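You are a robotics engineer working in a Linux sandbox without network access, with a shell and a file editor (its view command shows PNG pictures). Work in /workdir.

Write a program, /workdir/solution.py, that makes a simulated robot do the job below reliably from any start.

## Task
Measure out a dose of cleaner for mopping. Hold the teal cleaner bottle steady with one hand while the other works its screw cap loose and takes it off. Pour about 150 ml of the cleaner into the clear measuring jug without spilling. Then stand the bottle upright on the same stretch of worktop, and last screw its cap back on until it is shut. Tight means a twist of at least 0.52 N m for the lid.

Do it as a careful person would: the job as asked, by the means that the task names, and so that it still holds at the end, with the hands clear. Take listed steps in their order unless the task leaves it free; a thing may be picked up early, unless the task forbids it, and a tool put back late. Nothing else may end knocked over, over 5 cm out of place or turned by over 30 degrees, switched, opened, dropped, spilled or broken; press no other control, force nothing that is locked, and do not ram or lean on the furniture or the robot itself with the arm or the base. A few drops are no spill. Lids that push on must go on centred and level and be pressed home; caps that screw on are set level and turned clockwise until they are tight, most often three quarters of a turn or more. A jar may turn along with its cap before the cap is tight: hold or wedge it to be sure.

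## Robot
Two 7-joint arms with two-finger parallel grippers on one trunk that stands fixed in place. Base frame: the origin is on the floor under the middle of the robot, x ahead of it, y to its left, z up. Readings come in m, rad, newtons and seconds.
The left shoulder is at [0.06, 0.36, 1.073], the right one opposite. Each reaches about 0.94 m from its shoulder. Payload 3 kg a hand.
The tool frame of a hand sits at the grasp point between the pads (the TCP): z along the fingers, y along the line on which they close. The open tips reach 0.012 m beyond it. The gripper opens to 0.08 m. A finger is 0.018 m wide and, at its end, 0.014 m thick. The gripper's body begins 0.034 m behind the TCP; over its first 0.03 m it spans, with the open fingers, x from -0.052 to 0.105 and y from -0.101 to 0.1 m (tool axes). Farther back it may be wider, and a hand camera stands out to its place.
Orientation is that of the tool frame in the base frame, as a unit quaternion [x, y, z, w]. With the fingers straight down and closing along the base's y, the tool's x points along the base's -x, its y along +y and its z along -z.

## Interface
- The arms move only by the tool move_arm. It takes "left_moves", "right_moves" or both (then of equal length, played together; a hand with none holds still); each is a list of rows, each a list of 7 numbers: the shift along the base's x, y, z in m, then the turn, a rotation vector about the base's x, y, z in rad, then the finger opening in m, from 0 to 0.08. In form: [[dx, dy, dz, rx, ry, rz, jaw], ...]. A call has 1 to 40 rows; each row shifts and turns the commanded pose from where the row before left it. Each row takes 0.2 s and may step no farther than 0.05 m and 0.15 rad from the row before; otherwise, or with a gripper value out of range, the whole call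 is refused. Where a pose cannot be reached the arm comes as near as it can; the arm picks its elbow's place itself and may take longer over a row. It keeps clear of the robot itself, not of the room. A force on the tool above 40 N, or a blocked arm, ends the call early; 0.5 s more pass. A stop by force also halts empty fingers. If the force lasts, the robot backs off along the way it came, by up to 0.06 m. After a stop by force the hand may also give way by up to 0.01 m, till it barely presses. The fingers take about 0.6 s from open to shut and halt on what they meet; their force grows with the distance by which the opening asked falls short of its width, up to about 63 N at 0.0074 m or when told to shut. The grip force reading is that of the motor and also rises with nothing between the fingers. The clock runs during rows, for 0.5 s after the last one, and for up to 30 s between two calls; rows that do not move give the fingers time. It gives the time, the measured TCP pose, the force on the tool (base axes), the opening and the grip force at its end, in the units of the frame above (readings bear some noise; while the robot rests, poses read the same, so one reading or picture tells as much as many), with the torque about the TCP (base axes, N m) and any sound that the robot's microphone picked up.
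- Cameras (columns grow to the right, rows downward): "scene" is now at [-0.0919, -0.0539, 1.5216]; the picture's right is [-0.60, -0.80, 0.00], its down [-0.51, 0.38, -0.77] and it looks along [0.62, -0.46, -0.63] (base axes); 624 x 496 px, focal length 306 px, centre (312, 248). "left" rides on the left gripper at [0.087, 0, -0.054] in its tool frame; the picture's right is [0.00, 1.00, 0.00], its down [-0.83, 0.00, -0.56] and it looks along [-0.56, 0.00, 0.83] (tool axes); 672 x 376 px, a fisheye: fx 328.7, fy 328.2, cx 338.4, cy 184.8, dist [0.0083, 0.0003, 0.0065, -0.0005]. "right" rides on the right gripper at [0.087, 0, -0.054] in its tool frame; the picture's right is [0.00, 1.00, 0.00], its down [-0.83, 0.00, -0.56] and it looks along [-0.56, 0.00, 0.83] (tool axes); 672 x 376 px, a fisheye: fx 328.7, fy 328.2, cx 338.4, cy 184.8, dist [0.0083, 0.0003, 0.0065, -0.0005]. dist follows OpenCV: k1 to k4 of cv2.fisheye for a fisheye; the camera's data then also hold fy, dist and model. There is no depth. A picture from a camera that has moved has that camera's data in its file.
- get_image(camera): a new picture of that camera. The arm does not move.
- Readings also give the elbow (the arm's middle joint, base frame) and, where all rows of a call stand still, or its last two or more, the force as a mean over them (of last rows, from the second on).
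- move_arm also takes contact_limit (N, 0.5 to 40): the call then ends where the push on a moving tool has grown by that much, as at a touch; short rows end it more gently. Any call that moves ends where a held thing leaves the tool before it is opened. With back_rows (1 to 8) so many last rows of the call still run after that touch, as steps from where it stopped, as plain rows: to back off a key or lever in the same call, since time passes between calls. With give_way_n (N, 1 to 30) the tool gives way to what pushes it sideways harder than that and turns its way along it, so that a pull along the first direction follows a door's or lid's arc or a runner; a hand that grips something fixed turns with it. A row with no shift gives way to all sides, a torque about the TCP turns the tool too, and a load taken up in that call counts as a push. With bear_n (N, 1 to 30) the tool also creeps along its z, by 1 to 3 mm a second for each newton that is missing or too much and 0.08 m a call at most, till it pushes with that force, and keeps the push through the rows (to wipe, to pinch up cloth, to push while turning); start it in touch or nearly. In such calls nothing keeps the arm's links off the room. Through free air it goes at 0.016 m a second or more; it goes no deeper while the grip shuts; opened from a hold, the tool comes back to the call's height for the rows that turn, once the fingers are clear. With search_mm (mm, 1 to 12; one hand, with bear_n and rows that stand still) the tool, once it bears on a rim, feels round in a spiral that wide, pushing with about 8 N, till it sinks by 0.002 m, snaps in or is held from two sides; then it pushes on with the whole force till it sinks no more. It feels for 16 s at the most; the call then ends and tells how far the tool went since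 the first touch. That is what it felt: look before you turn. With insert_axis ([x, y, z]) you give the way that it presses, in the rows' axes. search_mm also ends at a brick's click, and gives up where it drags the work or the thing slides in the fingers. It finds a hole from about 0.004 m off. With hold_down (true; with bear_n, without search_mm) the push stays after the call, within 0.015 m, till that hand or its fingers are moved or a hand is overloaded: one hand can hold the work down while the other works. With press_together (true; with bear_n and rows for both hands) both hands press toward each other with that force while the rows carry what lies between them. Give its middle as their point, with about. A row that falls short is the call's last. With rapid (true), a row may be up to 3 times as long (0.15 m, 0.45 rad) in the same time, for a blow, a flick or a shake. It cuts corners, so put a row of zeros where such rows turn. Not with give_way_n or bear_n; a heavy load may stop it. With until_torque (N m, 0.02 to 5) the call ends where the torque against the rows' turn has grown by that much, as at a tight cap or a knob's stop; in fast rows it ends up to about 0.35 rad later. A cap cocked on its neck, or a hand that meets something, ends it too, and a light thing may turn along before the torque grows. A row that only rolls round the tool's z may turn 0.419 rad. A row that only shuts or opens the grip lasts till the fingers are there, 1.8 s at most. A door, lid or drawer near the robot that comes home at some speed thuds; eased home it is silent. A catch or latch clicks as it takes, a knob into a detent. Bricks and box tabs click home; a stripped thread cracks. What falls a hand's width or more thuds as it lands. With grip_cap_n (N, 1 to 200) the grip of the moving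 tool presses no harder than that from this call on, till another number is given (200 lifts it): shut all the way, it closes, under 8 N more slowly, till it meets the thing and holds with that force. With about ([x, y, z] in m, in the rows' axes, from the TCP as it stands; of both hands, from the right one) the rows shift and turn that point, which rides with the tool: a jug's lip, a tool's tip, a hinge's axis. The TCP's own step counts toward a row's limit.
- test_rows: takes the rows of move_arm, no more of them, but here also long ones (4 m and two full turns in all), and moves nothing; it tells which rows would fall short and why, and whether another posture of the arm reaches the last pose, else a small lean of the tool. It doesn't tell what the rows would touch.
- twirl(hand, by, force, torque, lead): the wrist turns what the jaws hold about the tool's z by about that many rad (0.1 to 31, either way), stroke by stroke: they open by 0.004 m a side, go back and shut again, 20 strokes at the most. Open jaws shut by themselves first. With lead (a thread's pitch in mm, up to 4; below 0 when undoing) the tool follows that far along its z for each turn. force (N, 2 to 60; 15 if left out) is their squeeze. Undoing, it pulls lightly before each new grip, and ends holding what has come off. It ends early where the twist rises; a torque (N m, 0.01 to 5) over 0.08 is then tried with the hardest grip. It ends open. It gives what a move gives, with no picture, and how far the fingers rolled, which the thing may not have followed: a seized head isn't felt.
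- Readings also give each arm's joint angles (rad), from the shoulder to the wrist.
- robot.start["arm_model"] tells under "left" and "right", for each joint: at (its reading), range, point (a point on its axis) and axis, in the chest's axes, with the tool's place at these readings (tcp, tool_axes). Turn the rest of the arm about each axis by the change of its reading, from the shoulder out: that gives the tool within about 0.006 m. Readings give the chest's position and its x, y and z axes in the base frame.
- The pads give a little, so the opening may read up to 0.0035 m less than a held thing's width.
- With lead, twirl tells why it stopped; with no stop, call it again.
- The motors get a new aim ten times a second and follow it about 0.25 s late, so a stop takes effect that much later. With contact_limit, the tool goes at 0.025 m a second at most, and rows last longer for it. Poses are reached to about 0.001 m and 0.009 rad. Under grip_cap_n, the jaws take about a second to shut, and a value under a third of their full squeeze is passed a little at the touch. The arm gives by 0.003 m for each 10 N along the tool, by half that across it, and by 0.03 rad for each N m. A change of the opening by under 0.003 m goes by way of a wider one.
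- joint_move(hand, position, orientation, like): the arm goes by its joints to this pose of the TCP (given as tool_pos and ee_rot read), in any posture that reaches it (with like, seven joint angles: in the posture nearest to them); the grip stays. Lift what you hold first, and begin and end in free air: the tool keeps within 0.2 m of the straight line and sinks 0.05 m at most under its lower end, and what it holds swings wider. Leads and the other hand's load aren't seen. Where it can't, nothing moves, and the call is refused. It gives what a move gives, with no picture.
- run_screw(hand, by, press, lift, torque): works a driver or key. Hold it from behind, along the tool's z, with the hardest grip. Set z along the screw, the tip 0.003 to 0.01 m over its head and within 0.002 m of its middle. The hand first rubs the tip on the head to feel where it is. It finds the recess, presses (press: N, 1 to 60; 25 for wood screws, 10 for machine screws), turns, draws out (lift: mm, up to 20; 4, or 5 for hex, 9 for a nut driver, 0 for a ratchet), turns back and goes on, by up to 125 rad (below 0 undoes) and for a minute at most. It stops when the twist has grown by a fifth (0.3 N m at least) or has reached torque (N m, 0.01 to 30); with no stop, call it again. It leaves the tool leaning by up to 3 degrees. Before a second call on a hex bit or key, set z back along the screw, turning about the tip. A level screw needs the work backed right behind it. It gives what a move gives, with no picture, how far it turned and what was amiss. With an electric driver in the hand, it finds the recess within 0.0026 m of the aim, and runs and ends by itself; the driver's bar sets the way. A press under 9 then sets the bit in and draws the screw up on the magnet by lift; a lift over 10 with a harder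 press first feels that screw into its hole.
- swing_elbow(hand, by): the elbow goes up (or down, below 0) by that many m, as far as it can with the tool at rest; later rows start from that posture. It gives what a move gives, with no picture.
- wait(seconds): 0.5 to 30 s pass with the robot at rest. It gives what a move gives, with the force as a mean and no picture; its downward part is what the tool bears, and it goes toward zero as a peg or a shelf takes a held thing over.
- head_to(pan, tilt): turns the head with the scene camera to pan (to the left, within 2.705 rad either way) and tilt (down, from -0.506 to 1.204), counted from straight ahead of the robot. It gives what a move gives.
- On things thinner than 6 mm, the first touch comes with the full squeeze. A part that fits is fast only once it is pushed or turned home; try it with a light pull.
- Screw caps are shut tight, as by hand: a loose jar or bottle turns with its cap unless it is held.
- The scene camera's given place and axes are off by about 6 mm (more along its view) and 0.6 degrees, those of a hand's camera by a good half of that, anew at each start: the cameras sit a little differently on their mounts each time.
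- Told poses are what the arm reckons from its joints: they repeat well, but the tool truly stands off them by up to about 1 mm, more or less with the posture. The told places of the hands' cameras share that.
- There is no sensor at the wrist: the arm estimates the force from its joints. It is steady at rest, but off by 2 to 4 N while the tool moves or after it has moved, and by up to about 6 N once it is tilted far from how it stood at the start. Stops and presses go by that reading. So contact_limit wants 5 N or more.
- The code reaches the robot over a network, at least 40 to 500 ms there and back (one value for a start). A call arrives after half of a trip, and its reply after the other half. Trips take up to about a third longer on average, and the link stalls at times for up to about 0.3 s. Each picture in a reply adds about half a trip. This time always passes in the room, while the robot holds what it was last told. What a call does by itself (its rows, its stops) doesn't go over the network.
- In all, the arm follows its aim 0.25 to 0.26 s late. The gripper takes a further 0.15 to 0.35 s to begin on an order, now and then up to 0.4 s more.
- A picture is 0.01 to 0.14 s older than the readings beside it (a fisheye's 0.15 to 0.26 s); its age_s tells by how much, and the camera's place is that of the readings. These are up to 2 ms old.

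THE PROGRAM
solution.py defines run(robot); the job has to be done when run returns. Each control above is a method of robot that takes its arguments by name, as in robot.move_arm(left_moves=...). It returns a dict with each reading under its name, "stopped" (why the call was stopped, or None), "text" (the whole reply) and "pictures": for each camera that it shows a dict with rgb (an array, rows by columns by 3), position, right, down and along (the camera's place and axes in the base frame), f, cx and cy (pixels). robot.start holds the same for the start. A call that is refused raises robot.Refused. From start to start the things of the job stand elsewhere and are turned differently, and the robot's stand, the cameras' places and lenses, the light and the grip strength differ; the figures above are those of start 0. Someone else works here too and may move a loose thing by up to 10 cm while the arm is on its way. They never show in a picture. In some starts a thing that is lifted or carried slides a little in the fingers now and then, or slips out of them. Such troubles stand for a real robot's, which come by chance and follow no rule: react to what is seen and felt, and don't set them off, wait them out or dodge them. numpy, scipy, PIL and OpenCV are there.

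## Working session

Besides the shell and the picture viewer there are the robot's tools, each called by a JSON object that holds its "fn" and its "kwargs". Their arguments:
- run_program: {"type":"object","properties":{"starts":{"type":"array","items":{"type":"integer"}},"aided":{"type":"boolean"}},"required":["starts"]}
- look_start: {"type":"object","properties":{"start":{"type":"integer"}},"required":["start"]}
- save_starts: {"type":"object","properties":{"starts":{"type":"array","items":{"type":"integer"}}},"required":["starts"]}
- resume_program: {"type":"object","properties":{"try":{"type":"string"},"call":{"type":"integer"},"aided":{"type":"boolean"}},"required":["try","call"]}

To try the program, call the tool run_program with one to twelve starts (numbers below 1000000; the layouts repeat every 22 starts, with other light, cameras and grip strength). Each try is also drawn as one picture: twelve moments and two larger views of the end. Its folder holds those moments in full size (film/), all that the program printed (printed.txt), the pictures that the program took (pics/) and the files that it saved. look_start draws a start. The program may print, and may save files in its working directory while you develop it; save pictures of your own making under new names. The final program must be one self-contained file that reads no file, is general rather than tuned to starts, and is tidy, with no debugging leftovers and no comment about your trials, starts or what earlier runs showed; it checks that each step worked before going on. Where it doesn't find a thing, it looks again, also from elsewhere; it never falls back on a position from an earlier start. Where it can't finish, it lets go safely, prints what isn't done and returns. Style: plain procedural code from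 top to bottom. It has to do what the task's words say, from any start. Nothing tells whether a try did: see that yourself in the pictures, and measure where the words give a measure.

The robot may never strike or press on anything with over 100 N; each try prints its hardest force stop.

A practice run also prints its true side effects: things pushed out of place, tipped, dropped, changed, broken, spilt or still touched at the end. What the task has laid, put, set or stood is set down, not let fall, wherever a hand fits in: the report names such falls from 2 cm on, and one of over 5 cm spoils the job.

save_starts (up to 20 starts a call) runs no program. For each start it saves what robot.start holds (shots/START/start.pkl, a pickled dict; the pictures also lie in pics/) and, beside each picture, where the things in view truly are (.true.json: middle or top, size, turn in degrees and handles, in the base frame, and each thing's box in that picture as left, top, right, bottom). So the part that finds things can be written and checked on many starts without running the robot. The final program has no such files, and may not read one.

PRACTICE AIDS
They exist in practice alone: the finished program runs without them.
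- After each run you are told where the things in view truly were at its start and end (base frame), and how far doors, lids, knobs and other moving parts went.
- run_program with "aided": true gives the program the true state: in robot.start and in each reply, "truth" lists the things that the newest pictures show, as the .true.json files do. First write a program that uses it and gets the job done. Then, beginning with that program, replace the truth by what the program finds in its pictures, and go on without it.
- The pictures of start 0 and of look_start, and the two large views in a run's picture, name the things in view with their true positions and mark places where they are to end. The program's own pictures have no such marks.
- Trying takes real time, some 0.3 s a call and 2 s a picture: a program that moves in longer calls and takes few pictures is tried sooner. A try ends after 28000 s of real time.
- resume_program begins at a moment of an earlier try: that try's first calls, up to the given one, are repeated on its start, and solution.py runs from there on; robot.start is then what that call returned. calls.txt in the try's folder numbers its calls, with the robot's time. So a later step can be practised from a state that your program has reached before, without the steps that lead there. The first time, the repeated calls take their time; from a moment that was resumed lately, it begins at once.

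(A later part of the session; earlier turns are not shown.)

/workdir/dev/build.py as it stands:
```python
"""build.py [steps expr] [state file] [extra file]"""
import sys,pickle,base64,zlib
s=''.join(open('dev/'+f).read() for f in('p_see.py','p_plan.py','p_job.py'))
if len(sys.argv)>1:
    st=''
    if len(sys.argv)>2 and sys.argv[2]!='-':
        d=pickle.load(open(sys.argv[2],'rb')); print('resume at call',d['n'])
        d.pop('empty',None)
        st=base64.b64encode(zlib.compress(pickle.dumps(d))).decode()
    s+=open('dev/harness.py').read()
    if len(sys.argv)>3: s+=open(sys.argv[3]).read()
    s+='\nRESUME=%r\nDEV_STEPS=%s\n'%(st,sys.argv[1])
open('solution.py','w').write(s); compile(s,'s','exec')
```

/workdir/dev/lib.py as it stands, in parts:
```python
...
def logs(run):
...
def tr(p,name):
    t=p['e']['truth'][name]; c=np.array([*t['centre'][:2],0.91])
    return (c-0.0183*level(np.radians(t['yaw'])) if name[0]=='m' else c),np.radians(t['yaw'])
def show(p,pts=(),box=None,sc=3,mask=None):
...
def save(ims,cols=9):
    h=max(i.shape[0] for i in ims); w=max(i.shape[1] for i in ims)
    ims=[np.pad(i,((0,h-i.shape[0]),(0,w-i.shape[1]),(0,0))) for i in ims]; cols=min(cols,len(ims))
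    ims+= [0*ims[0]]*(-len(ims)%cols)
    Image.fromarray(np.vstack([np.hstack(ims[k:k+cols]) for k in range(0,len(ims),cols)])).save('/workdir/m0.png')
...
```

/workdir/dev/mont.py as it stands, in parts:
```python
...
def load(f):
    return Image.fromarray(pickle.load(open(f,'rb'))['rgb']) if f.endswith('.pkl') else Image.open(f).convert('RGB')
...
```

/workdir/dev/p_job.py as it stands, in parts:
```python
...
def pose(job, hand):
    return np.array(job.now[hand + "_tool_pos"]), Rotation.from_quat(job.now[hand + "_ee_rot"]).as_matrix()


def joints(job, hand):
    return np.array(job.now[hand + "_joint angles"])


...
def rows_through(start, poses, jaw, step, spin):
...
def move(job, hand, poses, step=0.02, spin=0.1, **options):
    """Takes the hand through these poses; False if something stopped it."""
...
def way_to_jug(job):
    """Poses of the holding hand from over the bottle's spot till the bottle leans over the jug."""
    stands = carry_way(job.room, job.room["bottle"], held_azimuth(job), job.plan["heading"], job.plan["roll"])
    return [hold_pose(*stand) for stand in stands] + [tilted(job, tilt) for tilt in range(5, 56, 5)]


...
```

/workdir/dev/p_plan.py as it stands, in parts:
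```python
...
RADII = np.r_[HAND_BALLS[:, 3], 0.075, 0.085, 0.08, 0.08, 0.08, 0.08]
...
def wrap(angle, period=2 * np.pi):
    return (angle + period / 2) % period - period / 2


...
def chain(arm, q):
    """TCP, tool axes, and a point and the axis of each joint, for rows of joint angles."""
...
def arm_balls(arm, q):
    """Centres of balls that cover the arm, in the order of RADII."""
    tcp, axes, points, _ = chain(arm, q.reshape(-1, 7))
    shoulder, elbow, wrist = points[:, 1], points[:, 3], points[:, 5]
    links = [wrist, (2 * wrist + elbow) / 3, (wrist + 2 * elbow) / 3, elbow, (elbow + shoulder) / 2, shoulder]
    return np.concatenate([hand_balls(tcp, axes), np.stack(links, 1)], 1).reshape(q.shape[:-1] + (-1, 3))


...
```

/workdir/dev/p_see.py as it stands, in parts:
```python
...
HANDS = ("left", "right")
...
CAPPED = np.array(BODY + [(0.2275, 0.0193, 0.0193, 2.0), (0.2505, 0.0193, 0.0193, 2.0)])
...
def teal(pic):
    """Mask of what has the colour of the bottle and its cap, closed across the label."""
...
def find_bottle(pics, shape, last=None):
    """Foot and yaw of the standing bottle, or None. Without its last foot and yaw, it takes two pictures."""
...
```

```bash
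cd /workdir && cut -c1-260 runs/016_start0/printed.txt | sed -n 1,200p | grep -v " jm " | tail -75 | head -45; echo; cut -c1-240 runs/016_start3/printed.txt | grep -v " jm " | head -60
```

```text
#29 pic right take_cap_off 
#30 move_arm take_cap_off t56.1 r [0.5533, -0.3078, 1.1974] F [-0.6, 0.0, -0.7] Tz 0.01 g 0.0801 
#31 pic right take_cap_off 
    top [ 0.5523 -0.3074  0.9102]
#32 move_arm take_cap_off t58.5 r [0.5524, -0.3068, 1.1977] F [0.5, -1.6, 0.5] Tz 0.12 g 0.0801 
#33 move_arm take_cap_off t61.1 r [0.552, -0.3073, 1.1534] F [0.4, -1.0, 0.2] Tz 0.04 g 0.0801 
#34 move_arm set_jaw<unscrew<take_cap_off t62.0 r [0.552, -0.3074, 1.1536] F [0.6, -1.0, -0.1] Tz 0.03 g 0.0801 
#35 twirl unscrew<take_cap_off t116.2 r [0.5531, -0.3065, 1.1662] F [0.6, -1.5, -0.6] Tz -0.19 g 0.0392 ('stopped', 'it has come off its thread and is still held') ('fingers rolled', '-8.727') ('strokes', '6')  |c [ 0.553 -0.307  1.034] y4 t0 |l [ 0.553 -0.307
#36 move_arm set_jaw<grip<unscrew<take_cap_off t117.6 r [0.5531, -0.3065, 1.1662] F [0.1, -1.0, -0.2] Tz -0.14 g 0.0392 
#37 move_arm shift<unscrew<take_cap_off t120.2 r [0.5524, -0.3068, 1.2111] F [0.0, -0.1, -0.2] Tz -0.12 g 0.0392  |l [ 0.552 -0.307  1.203] y-5 t0
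#38 pic right unscrew<take_cap_off 
    neck [ 0.5512 -0.3069  0.9092]
=== done take_cap_off at call 38
#41 pic right carry_to_jug<measure_out  |l [ 0.319 -0.548  1.129] y-152 t34
    jug [ 0.4898 -0.5242  0.9092] 0.9015 0.3274 0.0064
#42 move_arm carry_to_jug<measure_out t126.8 l [0.5002, -0.3171, 1.0291] F [0.5, -1.7, -7.6] Tz 0.46 g 0.0585  |c [ 0.524 -0.316  1.054] y3 t0 |l [ 0.32  -0.548  1.129] y-153 t33
#43 pic right carry_to_jug<measure_out 
    jug [ 0.4962 -0.5228  0.9092] 0.8959 0.3464 0.0109
#44 move_arm carry_to_jug<measure_out t128.4 l [0.4756, -0.3269, 1.0291] F [-0.1, -0.8, -8.1] Tz 0.33 g 0.0585  |c [ 0.499 -0.327  1.054] y1 t0
#45 pic right carry_to_jug<measure_out 
    jug [ 0.4915 -0.5242  0.9092] 0.9095 0.356 0.007
#46 move_arm carry_to_jug<measure_out t129.6 l [0.4757, -0.3268, 1.0289] F [-0.2, -0.4, -8.5] Tz 0.15 g 0.0585 
#47 pic right carry_to_jug<measure_out 
    jug [ 0.4908 -0.5242  0.9092] 0.9047 0.37 0.0067
#48 move_arm tip_once<pour<measure_out t137.0 l [0.4753, -0.3279, 1.0291] F [0.6, -0.8, -7.2] Tz 0.36 g 0.0585 
#49 pic right pour<measure_out 
    jug [ 0.4911 -0.5242  0.9092] 0.9007 0.3451 0.0068
    POUR 68.0 0.0
#50 move_arm tip_once<pour<measure_out t143.9 l [0.4751, -0.3271, 1.0296] F [0.9, -0.2, -7.7] Tz 0.31 g 0.0585  |c [ 0.499 -0.326  1.055] y1 t0
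#51 pic right pour<measure_out 
    jug [ 0.4922 -0.5255  0.9092] 0.8973 0.3386 0.0062
    POUR 70.5 0.0
#52 move_arm tip_once<pour<measure_out t150.8 l [0.475, -0.3264, 1.0291] F [0.6, -0.2, -8.7] Tz 0.43 g 0.0585  |c [ 0.499 -0.326  1.054] y1 t0
#53 pic right pour<measure_out 
    jug [ 0.4911 -0.5242  0.9092] 0.9076 0.3545 0.0068
    POUR 73.0 0.0
#54 move_arm tip_once<pour<measure_out t157.8 l [0.4753, -0.3268, 1.0291] F [1.0, -1.2, -8.4] Tz 0.38 g 0.0585 
#55 pic right pour<measure_out 
    jug [ 0.4922 -0.5235  0.9092] 0.8996 0.3287 0.0079
    POUR 75.5 0.0
#56 move_arm tip_once<pour<measure_out t164.7 l [0.4748, -0.3263, 1.0292] F [1.5, -1.5, -8.2] Tz 0.5 g 0.0585  |c [ 0.498 -0.326  1.054] y1 t0
#57 pic right pour<measure_out 
    jug [ 0.4915 -0.5235  0.9092] 0.8994 0.3327 0.0076
    POUR 78.0 0.0
#58 move_arm tip_once<pour<measure_out t171.7 l [0.4753, -0.3267, 1.0292] F [1.3, -0.7, -7.0] Tz 0.34 g 0.0585  |c [ 0.499 -0.326  1.054] y1 t0

    survey [0.6741 0.2758 0.9052] 2.0287 [0.577  0.4542 0.9052] 0.006 [ 0.8213 -0.1387  0.9052] 0.7199 0.4545 0.8635 0.4243
=== done survey at call 0
    {'cost': 0.97, 'holder': 'right', 'capper': 'left', 'spot': [0.66, 0.24, 0.91], 'azimuth': -0.38, 'heading': 0.79, 'roll': -1.0}
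#2 pic left check_bottle<fetch<take_hold 
#3 pic scene check_bottle<fetch<take_hold 
    bottle [0.6798 0.274  0.9052] 115.6785 0.006
#4 move_arm fetch<take_hold t8.2 l [0.68, 0.2738, 1.1932] F [0.0, 1.3, 0.3] Tz -0.04 g 0.08 
#5 move_arm fetch<take_hold t10.8 l [0.6802, 0.2747, 1.1482] F [0.1, 0.8, 0.9] Tz 0.07 g 0.08 
#6 move_arm set_jaw<grip<fetch<take_hold t14.6 l [0.6801, 0.2743, 1.1484] F [-0.1, 0.3, 0.5] Tz 0.04 g 0.0387 
#7 move_arm shift<fetch<take_hold t15.9 l [0.6804, 0.2746, 1.1526] F [0.4, 1.5, -9.6] Tz -0.23 g 0.0387  |c [0.677 0.274 1.038] y-63 t0 |l [0.677 0.275 1.154] y-63 t0
#8 move_arm fetch<take_hold t18.5 l [0.6575, 0.2451, 1.1598] F [0.3, 2.0, -8.8] Tz -0.04 g 0.0387  |c [0.655 0.244 1.045] y-21 t0 |l [0.655 0.243 1.161] y-21 t0
#9 move_arm shift<set_down<fetch t21.5 l [0.6577, 0.2454, 1.1486] F [1.0, -0.2, -5.2] Tz 0.03 g 0.0387  |c [0.655 0.244 1.034] y-21 t0 |l [0.655 0.244 1.15 ] y-21 t0
#10 move_arm set_jaw<fetch<take_hold t23.2 l [0.657, 0.2452, 1.1475] F [-0.3, 0.6, -0.7] Tz -0.15 g 0.08  |c [0.655 0.245 1.034] y-21 t0 |l [0.655 0.245 1.149] y-21 t0
#11 move_arm shift<fetch<take_hold t24.6 l [0.6569, 0.2449, 1.1926] F [0.3, -0.1, -0.3] Tz -0.27 g 0.08 
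#12 pic left check_bottle<fetch<take_hold 
#13 pic scene check_bottle<fetch<take_hold 
    bottle [0.6583 0.2484 0.9052] 158.3701 0.0031
#20 pic left check_bottle<take_hold 
#21 pic right check_bottle<take_hold 
    bottle [0.6573 0.2399 0.9052] 149.1729 0.0086
#25 pic left check_bottle<fetch<take_hold 
#26 pic scene check_bottle<fetch<take_hold 
    bottle [0.6581 0.2452 0.9052] 162.8085 0.0054
#27 move_arm fetch<take_hold t44.0 l [0.6584, 0.2446, 1.1926] F [0.8, 1.4, 1.4] Tz 0.0 g 0.08 
#28 move_arm fetch<take_hold t46.5 l [0.6582, 0.2461, 1.1477] F [0.3, 1.3, -0.2] Tz -0.03 g 0.08 
#29 move_arm set_jaw<grip<fetch<take_hold t50.3 l [0.6581, 0.245, 1.1479] F [0.6, -0.7, 0.4] Tz 0.06 g 0.039  |l [0.655 0.245 1.15 ] y-21 t0
#30 move_arm shift<fetch<take_hold t51.7 l [0.6586, 0.2458, 1.1566] F [1.2, 1.2, -9.0] Tz -0.31 g 0.039  |c [0.656 0.246 1.043] y-21 t0 |l [0.656 0.246 1.158] y-21 t0
#31 move_arm fetch<take_hold t53.5 l [0.6582, 0.245, 1.1556] F [1.1, 0.7, -9.4] Tz 0.04 g 0.039  |c [0.654 0.243 1.042] y-12 t1 |l [0.656 0.245 1.157] y-12 t1
#32 move_arm shift<set_down<fetch t56.5 l [0.6579, 0.2449, 1.1484] F [1.0, 1.6, -7.5] Tz -0.07 g 0.039 ('stopped', "stopped in row 12 (left hand): the force on the tool changed by as much as was asked; the commanded pose now lies on the row
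#33 move_arm set_jaw<fetch<take_hold t58.2 l [0.658, 0.2446, 1.1483] F [-0.5, 0.5, 0.3] Tz -0.03 g 0.08  |c [0.652 0.242 1.034] y-11 t0 |l [0.652 0.242 1.149] y-11 t0
#34 move_arm shift<fetch<take_hold t59.6 l [0.6578, 0.2449, 1.1929] F [0.6, -0.1, 1.1] Tz -0.08 g 0.08 
#35 pic left check_bottle<fetch<take_hold 
#36 pic scene check_bottle<fetch<take_hold 
    bottle [0.655  0.243  0.9052] 170.4181 0.0035
#40 pic left check_bottle<fetch<take_hold 
#41 pic scene check_bottle<fetch<take_hold 
    bottle [0.6542 0.2416 0.9052] 169.5457 0.0016
#42 move_arm fetch<take_hold t64.7 l [0.6551, 0.242, 1.1913] F [0.3, 1.2, 0.8] Tz 0.02 g 0.08 
#43 move_arm fetch<take_hold t67.2 l [0.6541, 0.2409, 1.1481] F [-0.1, 0.6, -0.2] Tz -0.05 g 0.08 
#44 move_arm set_jaw<grip<fetch<take_hold t71.0 l [0.6544, 0.2414, 1.1482] F [0.8, 1.5, 0.8] Tz 0.04 g 0.0384  |l [0.652 0.241 1.15 ] y-11 t0
#45 move_arm shift<fetch<take_hold t72.4 l [0.6544, 0.2415, 1.1567] F [-1.6, 1.1, -8.2] Tz -0.07 g 0.0384  |c [0.652 0.241 1.043] y-11 t0 |l [0.652 0.241 1.158] y-11 t0
#46 move_arm fetch<take_hold t74.2 l [0.6582, 0.2443, 1.1551] F [-0.5, 0.9, -10.0] Tz 0.08 g 0.0384  |c [0.656 0.244 1.041] y-23 t0 |l [0.656 0.245 1.157] y-23 t0
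#47 move_arm shift<set_down<fetch t77.3 l [0.6579, 0.2445, 1.1482] F [1.6, 1.2, -7.8] Tz 0.11 g 0.0384 ('stopped', "stopped in row 12 (left hand): the force on the tool changed by as much as was asked; the commanded pose now lies on the row
#48 move_arm set_jaw<fetch<take_hold t79.0 l [0.658, 0.2443, 1.1483] F [0.2, 1.5, -0.1] Tz -0.04 g 0.08  |l [0.656 0.244 1.149] y-23 t0
#49 move_arm shift<fetch<take_hold t80.3 l [0.6572, 0.2443, 1.1935] F [1.0, 1.1, -1.0] Tz -0.19 g 0.08 
#50 pic left check_bottle<fetch<take_hold 
#51 pic scene check_bottle<fetch<take_hold 
    bottle [0.6563 0.2444 0.9052] 158.5313 0.0016
#56 pic left check_bottle<take_hold 
#57 pic right check_bottle<take_hold 
    bottle [0.6575 0.2401 0.9052] 149.4549 0.0045
#61 pic left check_bottle<fetch<take_hold 
#62 pic scene check_bottle<fetch<take_hold 
    bottle [0.6592 0.2457 0.9052] 161.8029 0.0058
#63 move_arm fetch<take_hold t92.6 l [0.66, 0.2458, 1.1933] F [0.7, 1.1, -1.3] Tz -0.03 g 0.08 
#64 move_arm fetch<take_hold t95.2 l [0.6592, 0.246, 1.1483] F [0.4, 0.6, 1.3] Tz 0.09 g 0.08 
#65 move_arm set_jaw<grip<fetch<take_hold t99.0 l [0.6588, 0.2456, 1.1484] F [0.7, -0.1, -2.3] Tz 0.02 g 0.0394  |c [0.656 0.245 1.034] y-23 t0 |l [0.656 0.246 1.15 ] y-23 t0
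#66 move_arm shift<fetch<take_hold t100.3 l [0.6591, 0.2464, 1.1531] F [0.7, 1.5, -8.8] Tz -0.01 g 0.0394  |c [0.656 0.246 1.039] y-23 t0 |l [0.656 0.246 1.154] y-23 t0
#67 move_arm fetch<take_hold t102.1 l [0.658, 0.244, 1.1593] F [0.3, 1.0, -8.7] Tz 0.1 g 0.0394  |c [0.655 0.243 1.045] y-14 t0 |l [0.655 0.244 1.16 ] y-14 t0
#68 move_arm shift<set_down<fetch t105.1 l [0.6586, 0.2444, 1.1485] F [-1.3, 0.9, -6.9] Tz 0.11 g 0.0394  |c [0.656 0.244 1.034] y-13 t0 |l [0.656 0.244 1.15 ] y-13 t0
```

View /workdir/runs/016_start0/film.png

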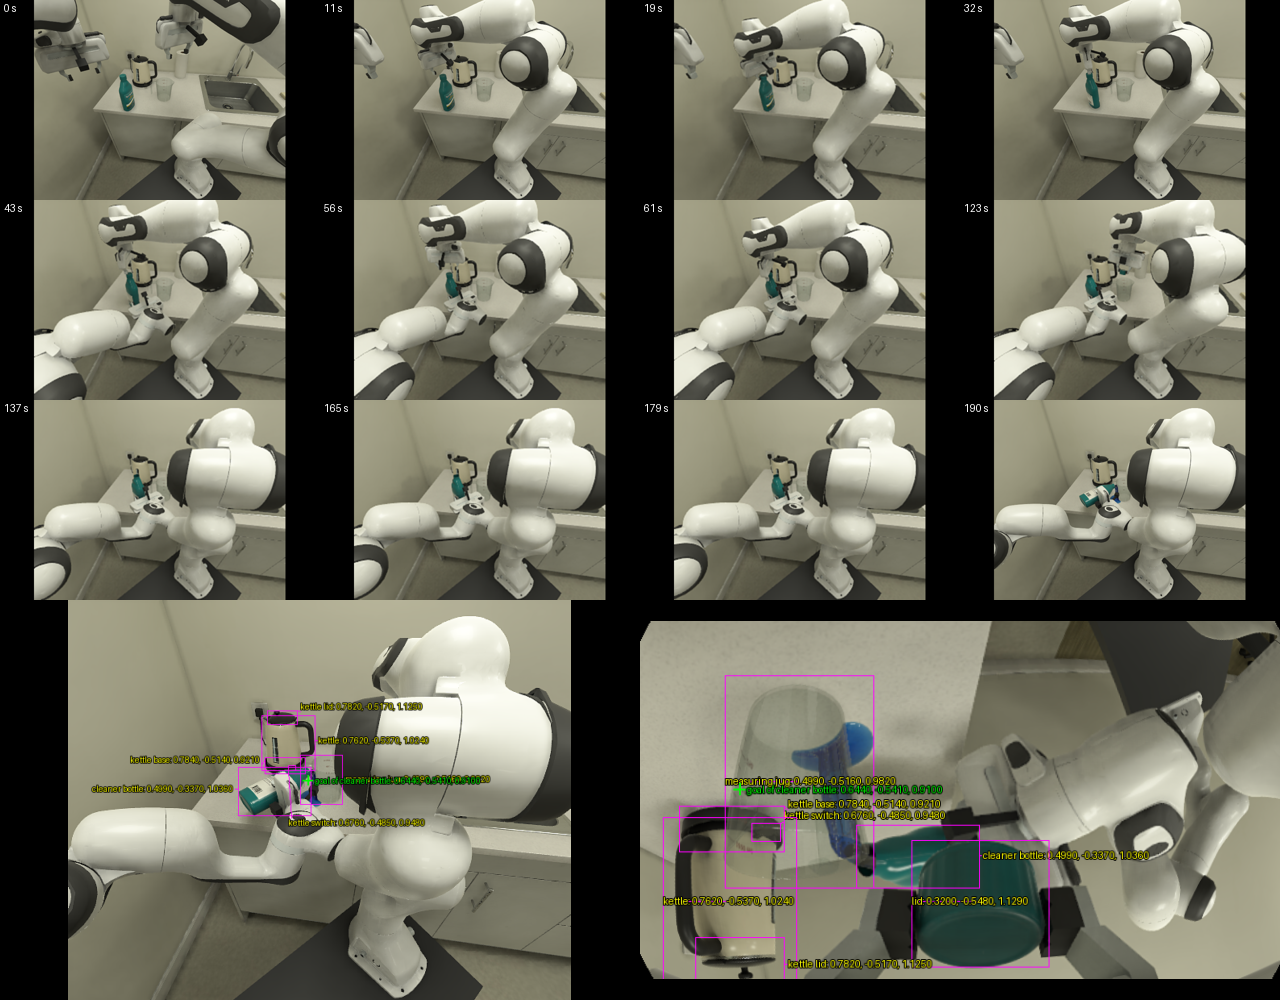

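```bash
cd /workdir && cat > dev/x4.py <<'EOF'
def exp(job):
    h = job.plan['holder']; way = way_to_jug(job)
    print(job.plan['joints'], joints(job, h), job.arms[h]['range'])
    rows = rows_through(pose(job, h), way[6:], 0.0, 0.015, 0.06)
    print(len(rows), np.array(rows[:4]))
    print(job.robot.r.test_rows(left_moves=rows)['text'])
    move(job, h, way[6:], step=0.015, spin=0.06)
    print(job.now['text']); print(list(job.now))
EOF
python3 dev/build.py '[exp]' runs/016_start0/state_take_cap_off.pkl dev/x4.py
```

```text
resume at call 38
```

{"fn": "resume_program", "kwargs": {"try": "016_start0", "call": 45, "aided": true}}

```text
start 0: the program ran to its end; ended at 130 s after 2 calls; force stops 0; side effects: floor cleaner is still touched; floor cleaner/cap is still touched; picture: runs/017_start0/film.png
truly, at the start (base frame, m): cleaner bottle middle [0.555, -0.268, 1.034], turned -58.0 degrees; measuring jug middle [0.499, -0.516, 0.982], turned 47.0 degrees; left tea point worktop top [0.644, -0.541, 0.91], turned -135.0 degrees; lid middle [0.555, -0.268, 1.149], turned -58.0 degrees
truly, at the end (base frame, m): cleaner bottle middle [0.499, -0.327, 1.054], turned 1.0 degrees; measuring jug middle [0.499, -0.516, 0.982], turned 47.0 degrees; left tea point worktop top [0.644, -0.541, 0.91], turned -135.0 degrees; lid middle [0.32, -0.548, 1.129], turned -153.0 degrees; kettle switch middle [0.676, -0.485, 0.948], turned to 0.0 degrees (shut 0.0, open 14.0); kettle middle [0.762, -0.537, 1.024], turned -135.0 degrees; kettle lid middle [0.782, -0.517, 1.125], turned to -0.0 degrees (shut 0.0, open 82.0); kettle base middle [0.784, -0.514, 0.921], turned -135.0 degrees
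truly, parts that move: kettle lid turns from 0 (shut) to 82 (open) degrees: -0 at the start, -0 to -0 on the way, -0 at the end; kettle switch turns from 0 (shut) to 14 (open) degrees: 0 at the start, 0 to 0 on the way, 0 at the end
]
 [ 1.3832  0.8506 -0.177   1.1257 -1.5624  1.2566 -2.7261]] [ 1.311  0.831 -0.094  1.333 -1.684  1.285 -0.955] [[-2.8623  2.8623]
 [-1.7279  1.7279]
 [-2.8623  2.8623]
 [ 0.1047  3.0369]
 [-2.8623  2.8623]
 [-0.576   3.1241]
 [-3.6477  2.0769]]
22 [[-0.007  -0.0025  0.0032  0.0429  0.0009 -0.0009  0.    ]
 [-0.007  -0.0025  0.0032  0.0429  0.0009 -0.0009  0.    ]
 [-0.      0.0013  0.0035  0.0436  0.0008 -0.      0.    ]
 [-0.      0.0013  0.0035  0.0436  0.0008 -0.      0.    ]]
left hand would fall short: row 1, 2, 3, 4, 5, 6, 7, 8, 9, 10, 11, 12, 13, 14, 15, 16, 17, 18, 19, 20, 21, 22 (row 1: the arm would meet the other arm; short by 0.008 m and 0.035 rad; no clear posture reaches the last pose from here; it does with the tool turned by [0.0, 0.209, -0.157] rad about the base axes)
#39 move_arm exp t129.7 l [0.4756, -0.327, 1.0287] F [-0.3, -0.4, -8.5] Tz 0.15 g 0.0585  |c [ 0.499 -0.327  1.054] y1 t0 |l [ 0.32  -0.548  1.129] y-153 t33 |m [ 0.487 -0.529  0.982] y47 t0
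t: 129.7
left_tool_pos: [0.4756, -0.327, 1.0287]
left_ee_rot: [0.707, 0.007, 0.707, -0.009]
left_wrist_force: [-0.3, -0.4, -8.5]
left_torque: [0.33, 0.41, 0.15]
left_finger_gap: 0.0585
left_gripper_force: 61.7
left_joint angles: [1.311, 0.831, -0.094, 1.333, -1.684, 1.285, -0.955]
left_elbow: [0.142, 0.0831, 1.225]
left hand out of reach, approached as far as the arm can: row 1 (row 1: the arm would meet the other arm; short by 0.008 m and 0.035 rad)
right_tool_pos: [0.3187, -0.5528, 1.136]
right_ee_rot: [-0.39, 0.874, 0.226, 0.182]
right_wrist_force: [0.6, -1.0, 1.8]
right_torque: [0.15, 0.04, 0.14]
right_finger_gap: 0.0392
right_gripper_force: 18.4
right_joint angles: [-1.002, -0.539, 0.058, 2.435, 0.471, 1.644, -1.857]
right_elbow: [0.0151, -0.2802, 1.3861]
left joints allow a turn about the tool's z of: [2.618, -2.967]
chest position: [0.0002, -0.0004, 1.073]
chest axes: [[1.0, 0.0, -0.0002], [0.0, 1.0, 0.0001], [0.0002, -0.0001, 1.0]]
head pan, tilt: [-0.642, 0.688]
['stopped', 'text', 't', 'left_tool_pos', 'left_ee_rot', 'left_wrist_force', 'left_torque', 'left_finger_gap', 'left_gripper_force', 'left_joint angles', 'left_elbow', 'left hand out of reach, approached as far as the arm can', 'right_tool_pos', 'right_ee_rot', 'right_wrist_force', 'right_torque', 'right_finger_gap', 'right_gripper_force', 'right_joint angles', 'right_elbow', "left joints allow a turn about the tool's z of", 'chest position', 'chest axes', 'head pan, tilt', 'truth', 'pictures']
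=== done exp at call 39
```

```bash
cd /workdir && cat > /tmp/v.py <<'EOF'
exec(open('/workdir/dev/lib.py').read())
st=pickle.load(open('runs/016_start0/state_take_cap_off.pkl','rb')); arms=st['arms']
ql=np.array([1.311, 0.831, -0.094, 1.333, -1.684, 1.285, -0.955]); qr=np.array([-1.002, -0.539, 0.058, 2.435, 0.471, 1.644, -1.857])
L=arm_balls(arms['left'],ql); R=arm_balls(arms['right'],qr)
d=np.linalg.norm(L[:,None]-R,axis=-1)-RADII[:,None]-RADII
for k in np.argsort(d.ravel())[:6]: i,j=divmod(k,15); print(i,j,d[i,j],L[i],R[j])
print(chain(arms['left'],ql[None])[2]); print(chain(arms['right'],qr[None])[2])
print(st['plan'])
EOF
python3 /tmp/v.py; grep -c . runs/016_start2/printed.txt; cut -c1-250 runs/016_start2/printed.txt | grep -v " jm " | grep -n -E "twirl|POUR|neck|plan|cost|===|bottle \[|top" | cut -c1-330;  grep -E "POUR|twirl" runs/016_start1/printed.txt | cut -c1-330
```

```text
9 14 0.0751885672982028 [ 0.2672 -0.2601  1.0802] [ 0.0601 -0.3603  1.073 ]
8 14 0.08005365655790238 [ 0.2759 -0.3317  1.0292] [ 0.0601 -0.3603  1.073 ]
10 13 0.11074755231826423 [ 0.2254 -0.1459  1.1286] [ 0.0375 -0.3204  1.2297]
10 14 0.11141416613795575 [ 0.2254 -0.1459  1.1286] [ 0.0601 -0.3603  1.073 ]
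9 13 0.12569104150519528 [ 0.2672 -0.2601  1.0802] [ 0.0375 -0.3204  1.2297]
8 0 0.15309555470220632 [ 0.2759 -0.3317  1.0292] [ 0.2829 -0.5309  1.154 ]
[[[ 0.0601  0.3597  1.073 ]
  [ 0.0601  0.3597  1.073 ]
  [ 0.12    0.1341  1.286 ]
  [ 0.1418  0.0826  1.2254]
  [ 0.2672 -0.2601  1.0802]
  [ 0.2672 -0.2601  1.0802]
  [ 0.3759 -0.3293  1.0292]]]
[[[ 0.0601 -0.3603  1.073 ]
  [ 0.0601 -0.3603  1.073 ]
  [-0.0272 -0.2236  1.3442]
  [ 0.0148 -0.2806  1.3865]
  [ 0.2399 -0.5993  1.3417]
  [ 0.2399 -0.5993  1.3417]
  [ 0.304  -0.607   1.2191]]]
{'cost': np.float64(1.0298317282530496), 'holder': 'left', 'capper': 'right', 'spot': array([ 0.5542, -0.3066,  0.9092]), 'azimuth': np.float64(0.01939816339744871), 'heading': np.float64(-1.5513981633974478), 'roll': np.float64(1.0), 'joints': array([[ 1.3368,  0.7877, -0.1048,  1.4526, -1.6959,  1.2998, -0.8761],
       [ 1.2548,  0.8701, -0.1459,  1.3153, -1.7156,  1.1902, -0.9114],
       [ 1.2624,  0.8383, -0.158 ,  1.3237, -1.7037,  1.1804, -0.9359],
       [ 1.2903,  0.829 , -0.162 ,  1.3405, -1.6896,  1.1995, -0.9338],
       [ 1.3158,  0.8253, -0.1642,  1.3479, -1.675 ,  1.2183, -0.9354],
       [ 1.3391,  0.8267, -0.1647,  1.3464, -1.66  ,  1.2365, -0.9404],
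       [ 1.3601,  0.8331, -0.1641,  1.3363, -1.6448,  1.2541, -0.9485],
       [ 1.3788,  0.8444, -0.1625,  1.3181, -1.6298,  1.2709, -0.9595],
       [ 1.3859,  0.7904, -0.1736,  1.3313, -1.6193,  1.2617, -1.4382],
       [ 1.3788,  0.857 , -0.1675,  1.1527, -1.5781,  1.2618, -1.9923],
       [ 1.3775,  0.8933, -0.1687,  1.0855, -1.5626,  1.2621, -2.3742],
       [ 1.3832,  0.8506, -0.177 ,  1.1257, -1.5624,  1.2566, -2.7261]]), 'over_cap': array([ 0.024 , -0.206 ,  0.0762,  1.975 ,  0.0158,  1.3721, -0.7984]), 'watch': array([-0.9925, -0.5404,  0.0505,  2.4353,  0.4687,  1.6441, -1.8577])}
180
2:=== done survey at call 0
3:    {'cost': 1.06, 'holder': 'right', 'capper': 'left', 'spot': [0.61, 0.3, 0.91], 'azimuth': -0.25, 'heading': 0.52, 'roll': -1.0}
6:    bottle [0.6116 0.2951 0.9087] 69.7579 0.0023
17:    bottle [0.611  0.2997 0.9087] 16.1732 0.0008
20:    bottle [0.6147 0.3032 0.9087] 170.4249 0.0051
31:    bottle [0.6202 0.2966 0.9087] 145.6128 0.0085
34:    bottle [0.6135 0.3036 0.9087] 138.8574 0.0097
45:    bottle [0.6114 0.2998 0.9087] 158.9826 0.0014
48:    bottle [0.6101 0.2979 0.9087] 156.3144 0.0023
51:    bottle [0.6122 0.2995 0.9087] 160.9538 0.0026
62:    bottle [0.6127 0.3005 0.9087] 170.6363 0.0004
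65:    bottle [0.6114 0.2976 0.9087] 164.5495 0.0032
69:=== done take_hold at call 76
74:    top [0.6098 0.2985 0.9088]
78:#84 twirl unscrew<take_cap_off t222.4 l [0.6108, 0.2984, 1.1627] F [0.0, 0.0, -1.6] Tz -0.08 g 0.0393 ('stopped', 'it has come off its thread and is still held') ('fingers rolled', '-8.727') ('strokes', '4')  |c [0.61  0.299 1.034] y-13 t0 |l [0.611 
82:    neck [0.6109 0.2996 0.9087]
83:=== done take_cap_off at call 87
98:    POUR 68.0 0.0
102:    POUR 70.5 0.0
106:    POUR 73.0 0.0
110:    POUR 75.5 0.257
114:    POUR 78.0 6.9719
118:    POUR 80.5 21.5346
122:    POUR 82.8247 67.3479
126:    POUR 83.9082 121.4402
130:    POUR 83.6596 147.005
131:=== done measure_out at call 118
138:=== done stand_bottle at call 124
141:    neck [0.609  0.2996 0.9087]
143:#134 move_arm shift<screw_cap_on t367.9 l [0.6091, 0.299, 1.1729] F [-1.1, 0.2, -0.7] Tz 0.05 g 0.0393 ('stopped', "stopped in row 7 (left hand): the force on the tool changed by as much as was asked; the commanded pose now lies on the row's line") 
145:#136 twirl screw_cap_on t403.0 l [0.6073, 0.2972, 1.1619] F [-0.1, -0.6, -0.5] Tz 0.06 g 0.0601 ('fingers rolled', '10.001') ('strokes', '4')  |c [0.608 0.3   1.034] y-13 t0 |l [0.608 0.3   1.15 ] y-128 t0
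147:#138 twirl unscrew<screw_cap_on t429.5 l [0.6088, 0.2981, 1.1709] F [0.0, -0.4, 0.1] Tz -0.17 g 0.0385 ('stopped', 'it has come off its thread and is still held') ('fingers rolled', '-6.807') ('strokes', '3')  |l [0.609 0.3   1.158] y165 t1
151:    neck [0.6094 0.2995 0.9087]
154:    neck [0.6094 0.2995 0.9087]
156:#145 move_arm shift<screw_cap_on t444.9 l [0.6088, 0.2977, 1.1661] F [-1.4, -1.3, -0.3] Tz 0.0 g 0.0385 ('stopped', "stopped in row 27 (left hand): the force on the tool changed by as much as was asked; the commanded pose now lies on the row's lin") 
158:#147 twirl screw_cap_on t474.8 l [0.6083, 0.2967, 1.1635] F [-1.2, 1.3, -1.5] Tz 0.02 g 0.059 ('stopped', 'the twist at the wrist rose to the torque asked for') ('fingers rolled', '4.189') ('strokes', '4')  |c [0.609 0.299 1.034] y-15 t0 |l [0.609 0.
159:=== done screw_cap_on at call 147
166:    bottle [0.6107 0.2986 0.9087] 169.4718 0.0029
167:=== done let_go at call 153
#32 twirl unscrew<take_cap_off t101.5 l [0.6104, 0.2116, 1.1618] F [-0.6, 0.3, -0.1] Tz -0.38 g 0.039 ('stopped', 'it has come off its thread and is still held') ('fingers rolled', '-8.727') ('strokes', '4')  |c [0.611 0.212 1.034] y151 t0 |l [0.61  0.213 1.158] y136 t0
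    POUR 68.0 0.0
    POUR 70.5 0.0
    POUR 73.0 0.0
    POUR 75.5 0.1124
    POUR 78.0 4.3695
    POUR 80.5 15.3735
    POUR 83.0 57.0978
    POUR 84.1711 119.9437
    POUR 83.8986 140.9684
    POUR 83.1231 148.5162
#82 twirl screw_cap_on t267.5 l [0.612, 0.2105, 1.1525] F [-0.2, 1.8, 0.8] Tz 0.03 g 0.0595 ('stopped', 'the twist at the wrist rose to the torque asked for') ('fingers rolled', '4.084') ('strokes', '4')  |c [0.611 0.211 1.034] y149 t0 |l [0.611 0.211 1.15 ] y-136 t0
```

```bash
cd /workdir && cat > /tmp/v.py <<'EOF'
exec(open('/workdir/dev/lib.py').read())
ims=[]
for run,n,h in (('016_start0',None,'right'),('016_start3',13,'left'),('016_start2',None,'left'),('016_start1',None,'left')):
    L=logs(run); arms=pickle.load(open(f'runs/{run}/state_survey.pkl','rb'))['arms']
    n=n or [k for k,p in L.items() if p['e']['cam']=='scene'][-1]
    p=L[n]; pts=[[],[],[]]
    for h in HANDS:
        _,_,P,S=chain(arms[h],np.array(p['e']['read'][h+'_joint angles'])[None]); P,S=P[0],S[0]
        for j in (1,3,5):
            pts[0]+= [P[j]+t*S[j] for t in np.arange(0,0.131,0.01)]
            pts[1]+= [P[j]-t*S[j] for t in np.arange(0,0.131,0.01)]
    ims.append(show(p,[np.array(pts[0]),np.array(pts[1])],sc=1))
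L=logs('016_start0'); arms=pickle.load(open(f'runs/016_start0/state_survey.pkl','rb'))['arms']
for n in (31,47):
    p=L[n]; pts=[[],[]]
    _,_,P,S=chain(arms['left'],np.array(p['e']['read']['left_joint angles'])[None]); P,S=P[0],S[0]; print(P,S)
    for j in (1,3,5):
        pts[0]+= [P[j]+t*S[j] for t in np.arange(0,0.131,0.01)]
        pts[1]+= [P[j]-t*S[j] for t in np.arange(0,0.131,0.01)]
    ims.append(show(p,[np.array(pts[0]),np.array(pts[1])],sc=1))
save(ims,2)
L=logs('016_start3'); import shutil; shutil.copy('m0.png','m1.png')
save([show(L[n],sc=1,mask=teal(L[n])) for n in (12,20,21,13)],2)
EOF
python3 /tmp/v.py
```

```text
[[ 0.0601  0.3597  1.073 ]
 [ 0.0601  0.3597  1.073 ]
 [ 0.1402  0.1242  1.2679]
 [ 0.1653  0.0794  1.2034]
 [ 0.3185 -0.2525  1.0599]
 [ 0.3185 -0.2525  1.0599]
 [ 0.4303 -0.3166  1.0088]] [[ 0.      0.     -1.    ]
 [ 0.9468  0.322   0.    ]
 [-0.2534  0.7452 -0.6169]
 [ 0.9183  0.3858  0.0887]
 [-0.3678  0.7485  0.5517]
 [ 0.0399 -0.5801  0.8136]
 [-0.9976 -0.0696 -0.0007]]
[[ 0.0601  0.3597  1.073 ]
 [ 0.0601  0.3597  1.073 ]
 [ 0.12    0.1341  1.286 ]
 [ 0.1418  0.0826  1.2254]
 [ 0.2672 -0.2601  1.0802]
 [ 0.2672 -0.2601  1.0802]
 [ 0.3759 -0.3293  1.0292]] [[ 0.      0.     -1.    ]
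 [ 0.9665  0.2569  0.    ]
 [-0.1897  0.7139 -0.6741]
 [ 0.9459  0.317   0.0693]
 [-0.3004  0.775   0.5558]
 [ 0.0148 -0.579   0.8152]
 [-0.9997 -0.0244  0.0008]]
```

View /workdir/m1.png

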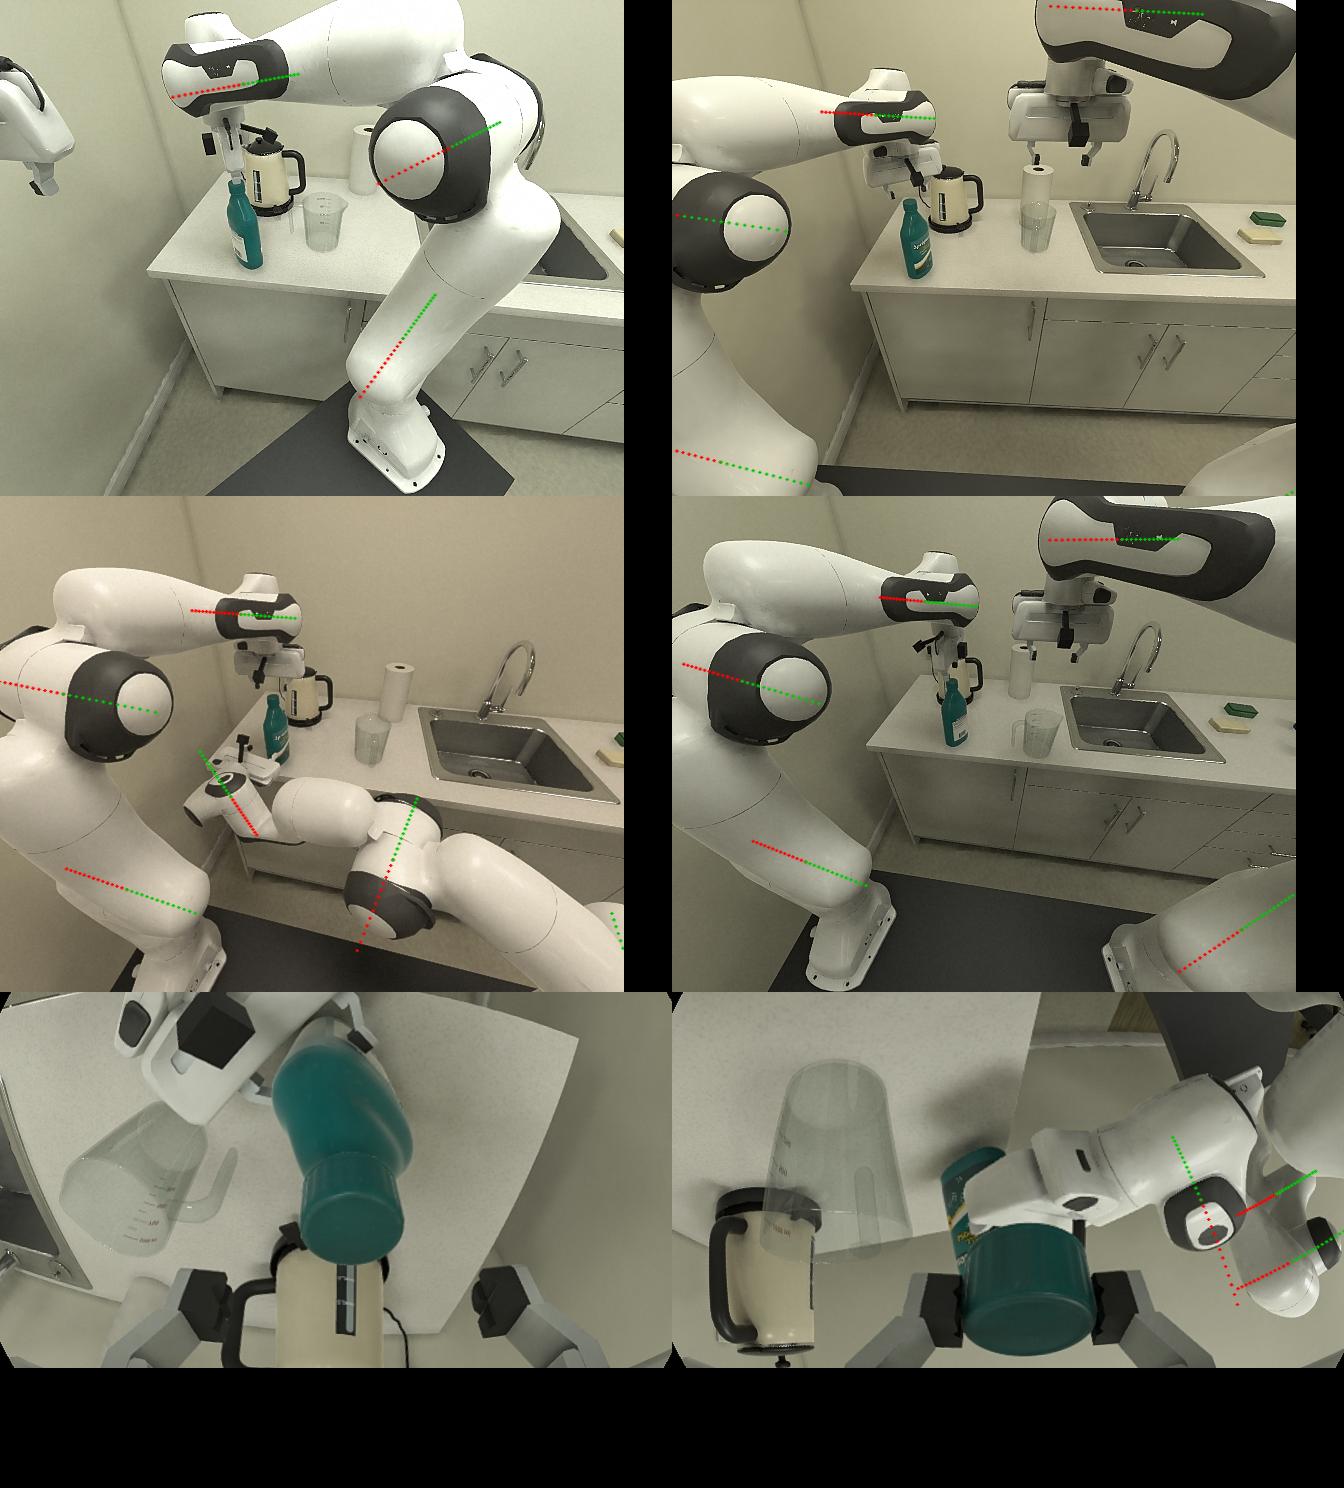

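View /workdir/m0.png

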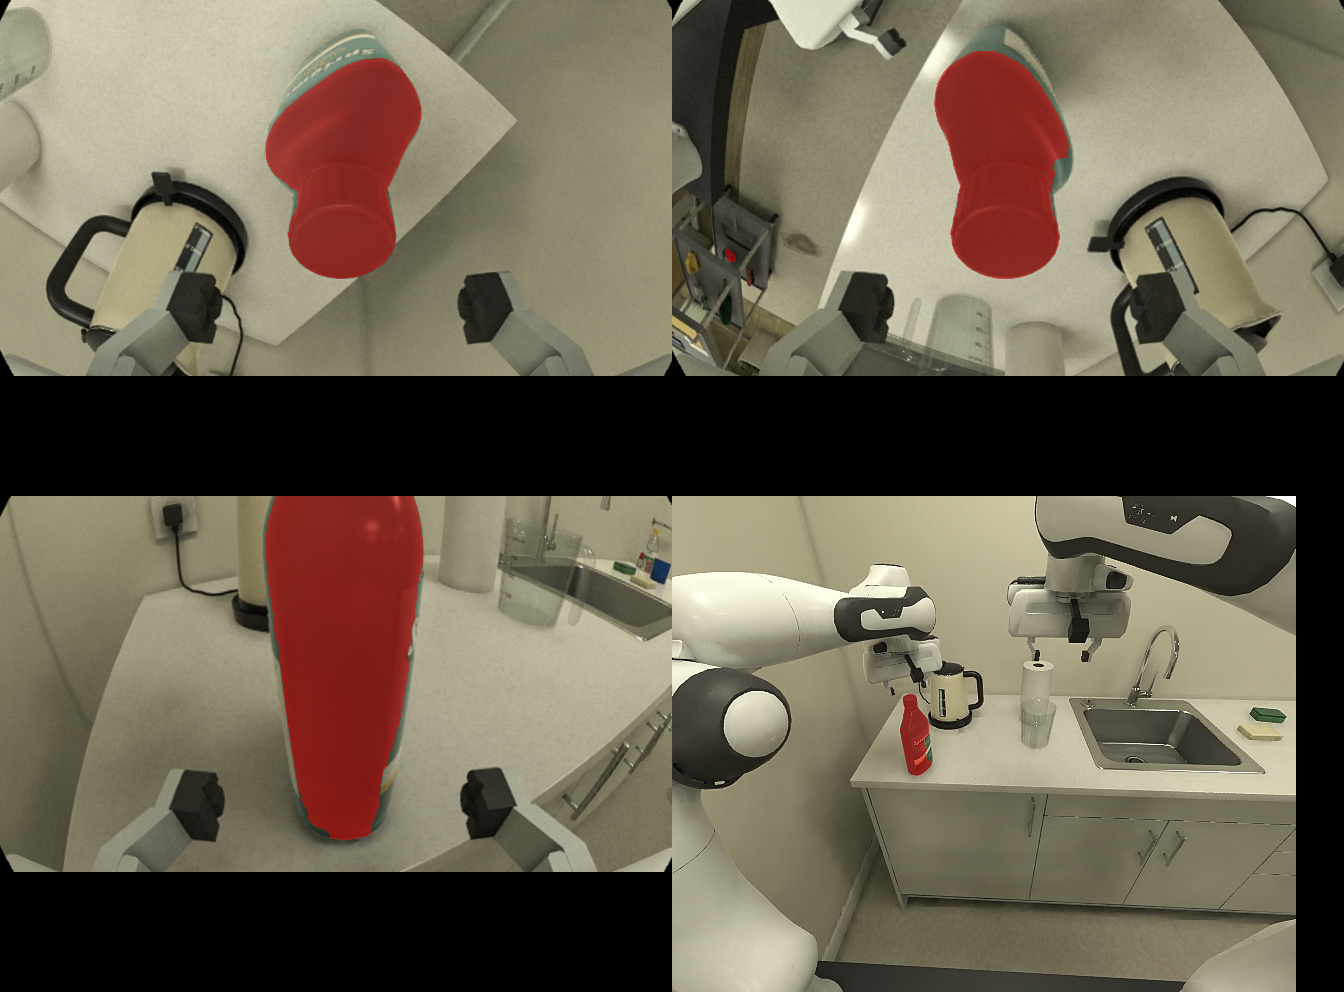

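```bash
cd /workdir && cat > dev/t11.py <<'EOF'
exec(open('/workdir/dev/lib.py').read())
import itertools
cases=[]
for run in ['013_start4','016_start0','016_start1','016_start2','016_start3']:
    L=logs(run)
    ns=[n for n,p in L.items() if p['e']['who'].startswith('check_bottle') and n+1 in L and L[n+1]['e']['who']==p['e']['who']]
    for n in ns[:9]:
        if 'cleaner bottle' in L[n]['e']['truth']: cases.append((run,n,L[n],L[n+1]))
def mk(weak,grow):
    def teal(pic):
        red, green, blue = np.moveaxis(cv2.GaussianBlur(pic["colour"],(0,0),0.8) + 0.03, -1, 0)
        ratio=np.sqrt(green * blue)/red
        hue=(blue > 0.8 * green) & (blue < 1.35 * green)
        core = cv2.medianBlur(((ratio > 1.4) & hue).astype(np.uint8), 3)
        count, labels = cv2.connectedComponents(cv2.medianBlur(((ratio > weak) & hue).astype(np.uint8), 3))
        core2 = np.isin(labels, labels[(core > 0)&(labels>0)]).astype(np.uint8)
        core = cv2.erode(core2, np.ones((3,3)))|core if grow else core2
        tint = (green + blue) / 2 - red
        if grow:
            near = cv2.dilate(tint * core, np.ones((5, 5)))
            core = (((tint > 0.4 * near) & (near > 0)) | (core > 0)).astype(np.uint8)
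        return cv2.morphologyEx(core, cv2.MORPH_CLOSE, cv2.getStructuringElement(cv2.MORPH_ELLIPSE, (15, 15)))
    return teal
old=teal
for name,f in [('old',old)]+[((w,g),mk(w,g)) for w in (1.1,1.15,1.22) for g in (1,)]:
    teal=f; E=[]
    for run,n,a,b in cases:
        ft,yw=tr(a,'cleaner bottle'); e=a['e']
        r=find_bottle([a,b],CAPPED,(e['room']['bottle'],e['yaw']))
        E.append([*(1000*(r[0]-ft)[:2]),np.degrees(wrap(r[1]-yw,np.pi)),b['e']['cam']=='scene'] if r else [99,99,99,0])
    E=np.array(E); s=E[:,3]>0
    print(name,'scene rms',np.sqrt((E[s,:3]**2).mean(0)),np.abs(E[s,:3]).max(0),'hands rms',np.sqrt((E[~s,:3]**2).mean(0)),np.abs(E[~s,:3]).max(0),s.sum(),(~s).sum())
teal=mk(1.15,1)
save([show(p,sc=1,mask=teal(p))[:376] for c in cases if c[3]['e']['cam']!='scene' for p in c[2:]][:12],2)
EOF
time python3 dev/t11.py
```

```text
old scene rms [3.0872 2.3091 6.7845] [10.1742  8.4477 29.1732] hands rms [1.3034 2.9826 4.9693] [2.3088 5.1129 9.8271] 23 7
(1.1, 1) scene rms [2.2429 1.9883 3.112 ] [4.0791 6.9074 6.1603] hands rms [0.7438 1.2727 1.1597] [1.4708 1.7584 2.2493] 23 7
(1.15, 1) scene rms [2.5952 2.2391 3.4563] [ 6.6959  7.8175 11.8078] hands rms [1.0769 1.6827 1.6397] [1.8594 2.6558 2.964 ] 23 7
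(1.22, 1) scene rms [2.7603 2.4043 4.7509] [ 9.5903  8.2687 20.8695] hands rms [1.0791 2.1297 2.9002] [1.7313 3.399  5.5874] 23 7
real	0m42.441s
user	0m42.086s
sys	0m0.551s
```

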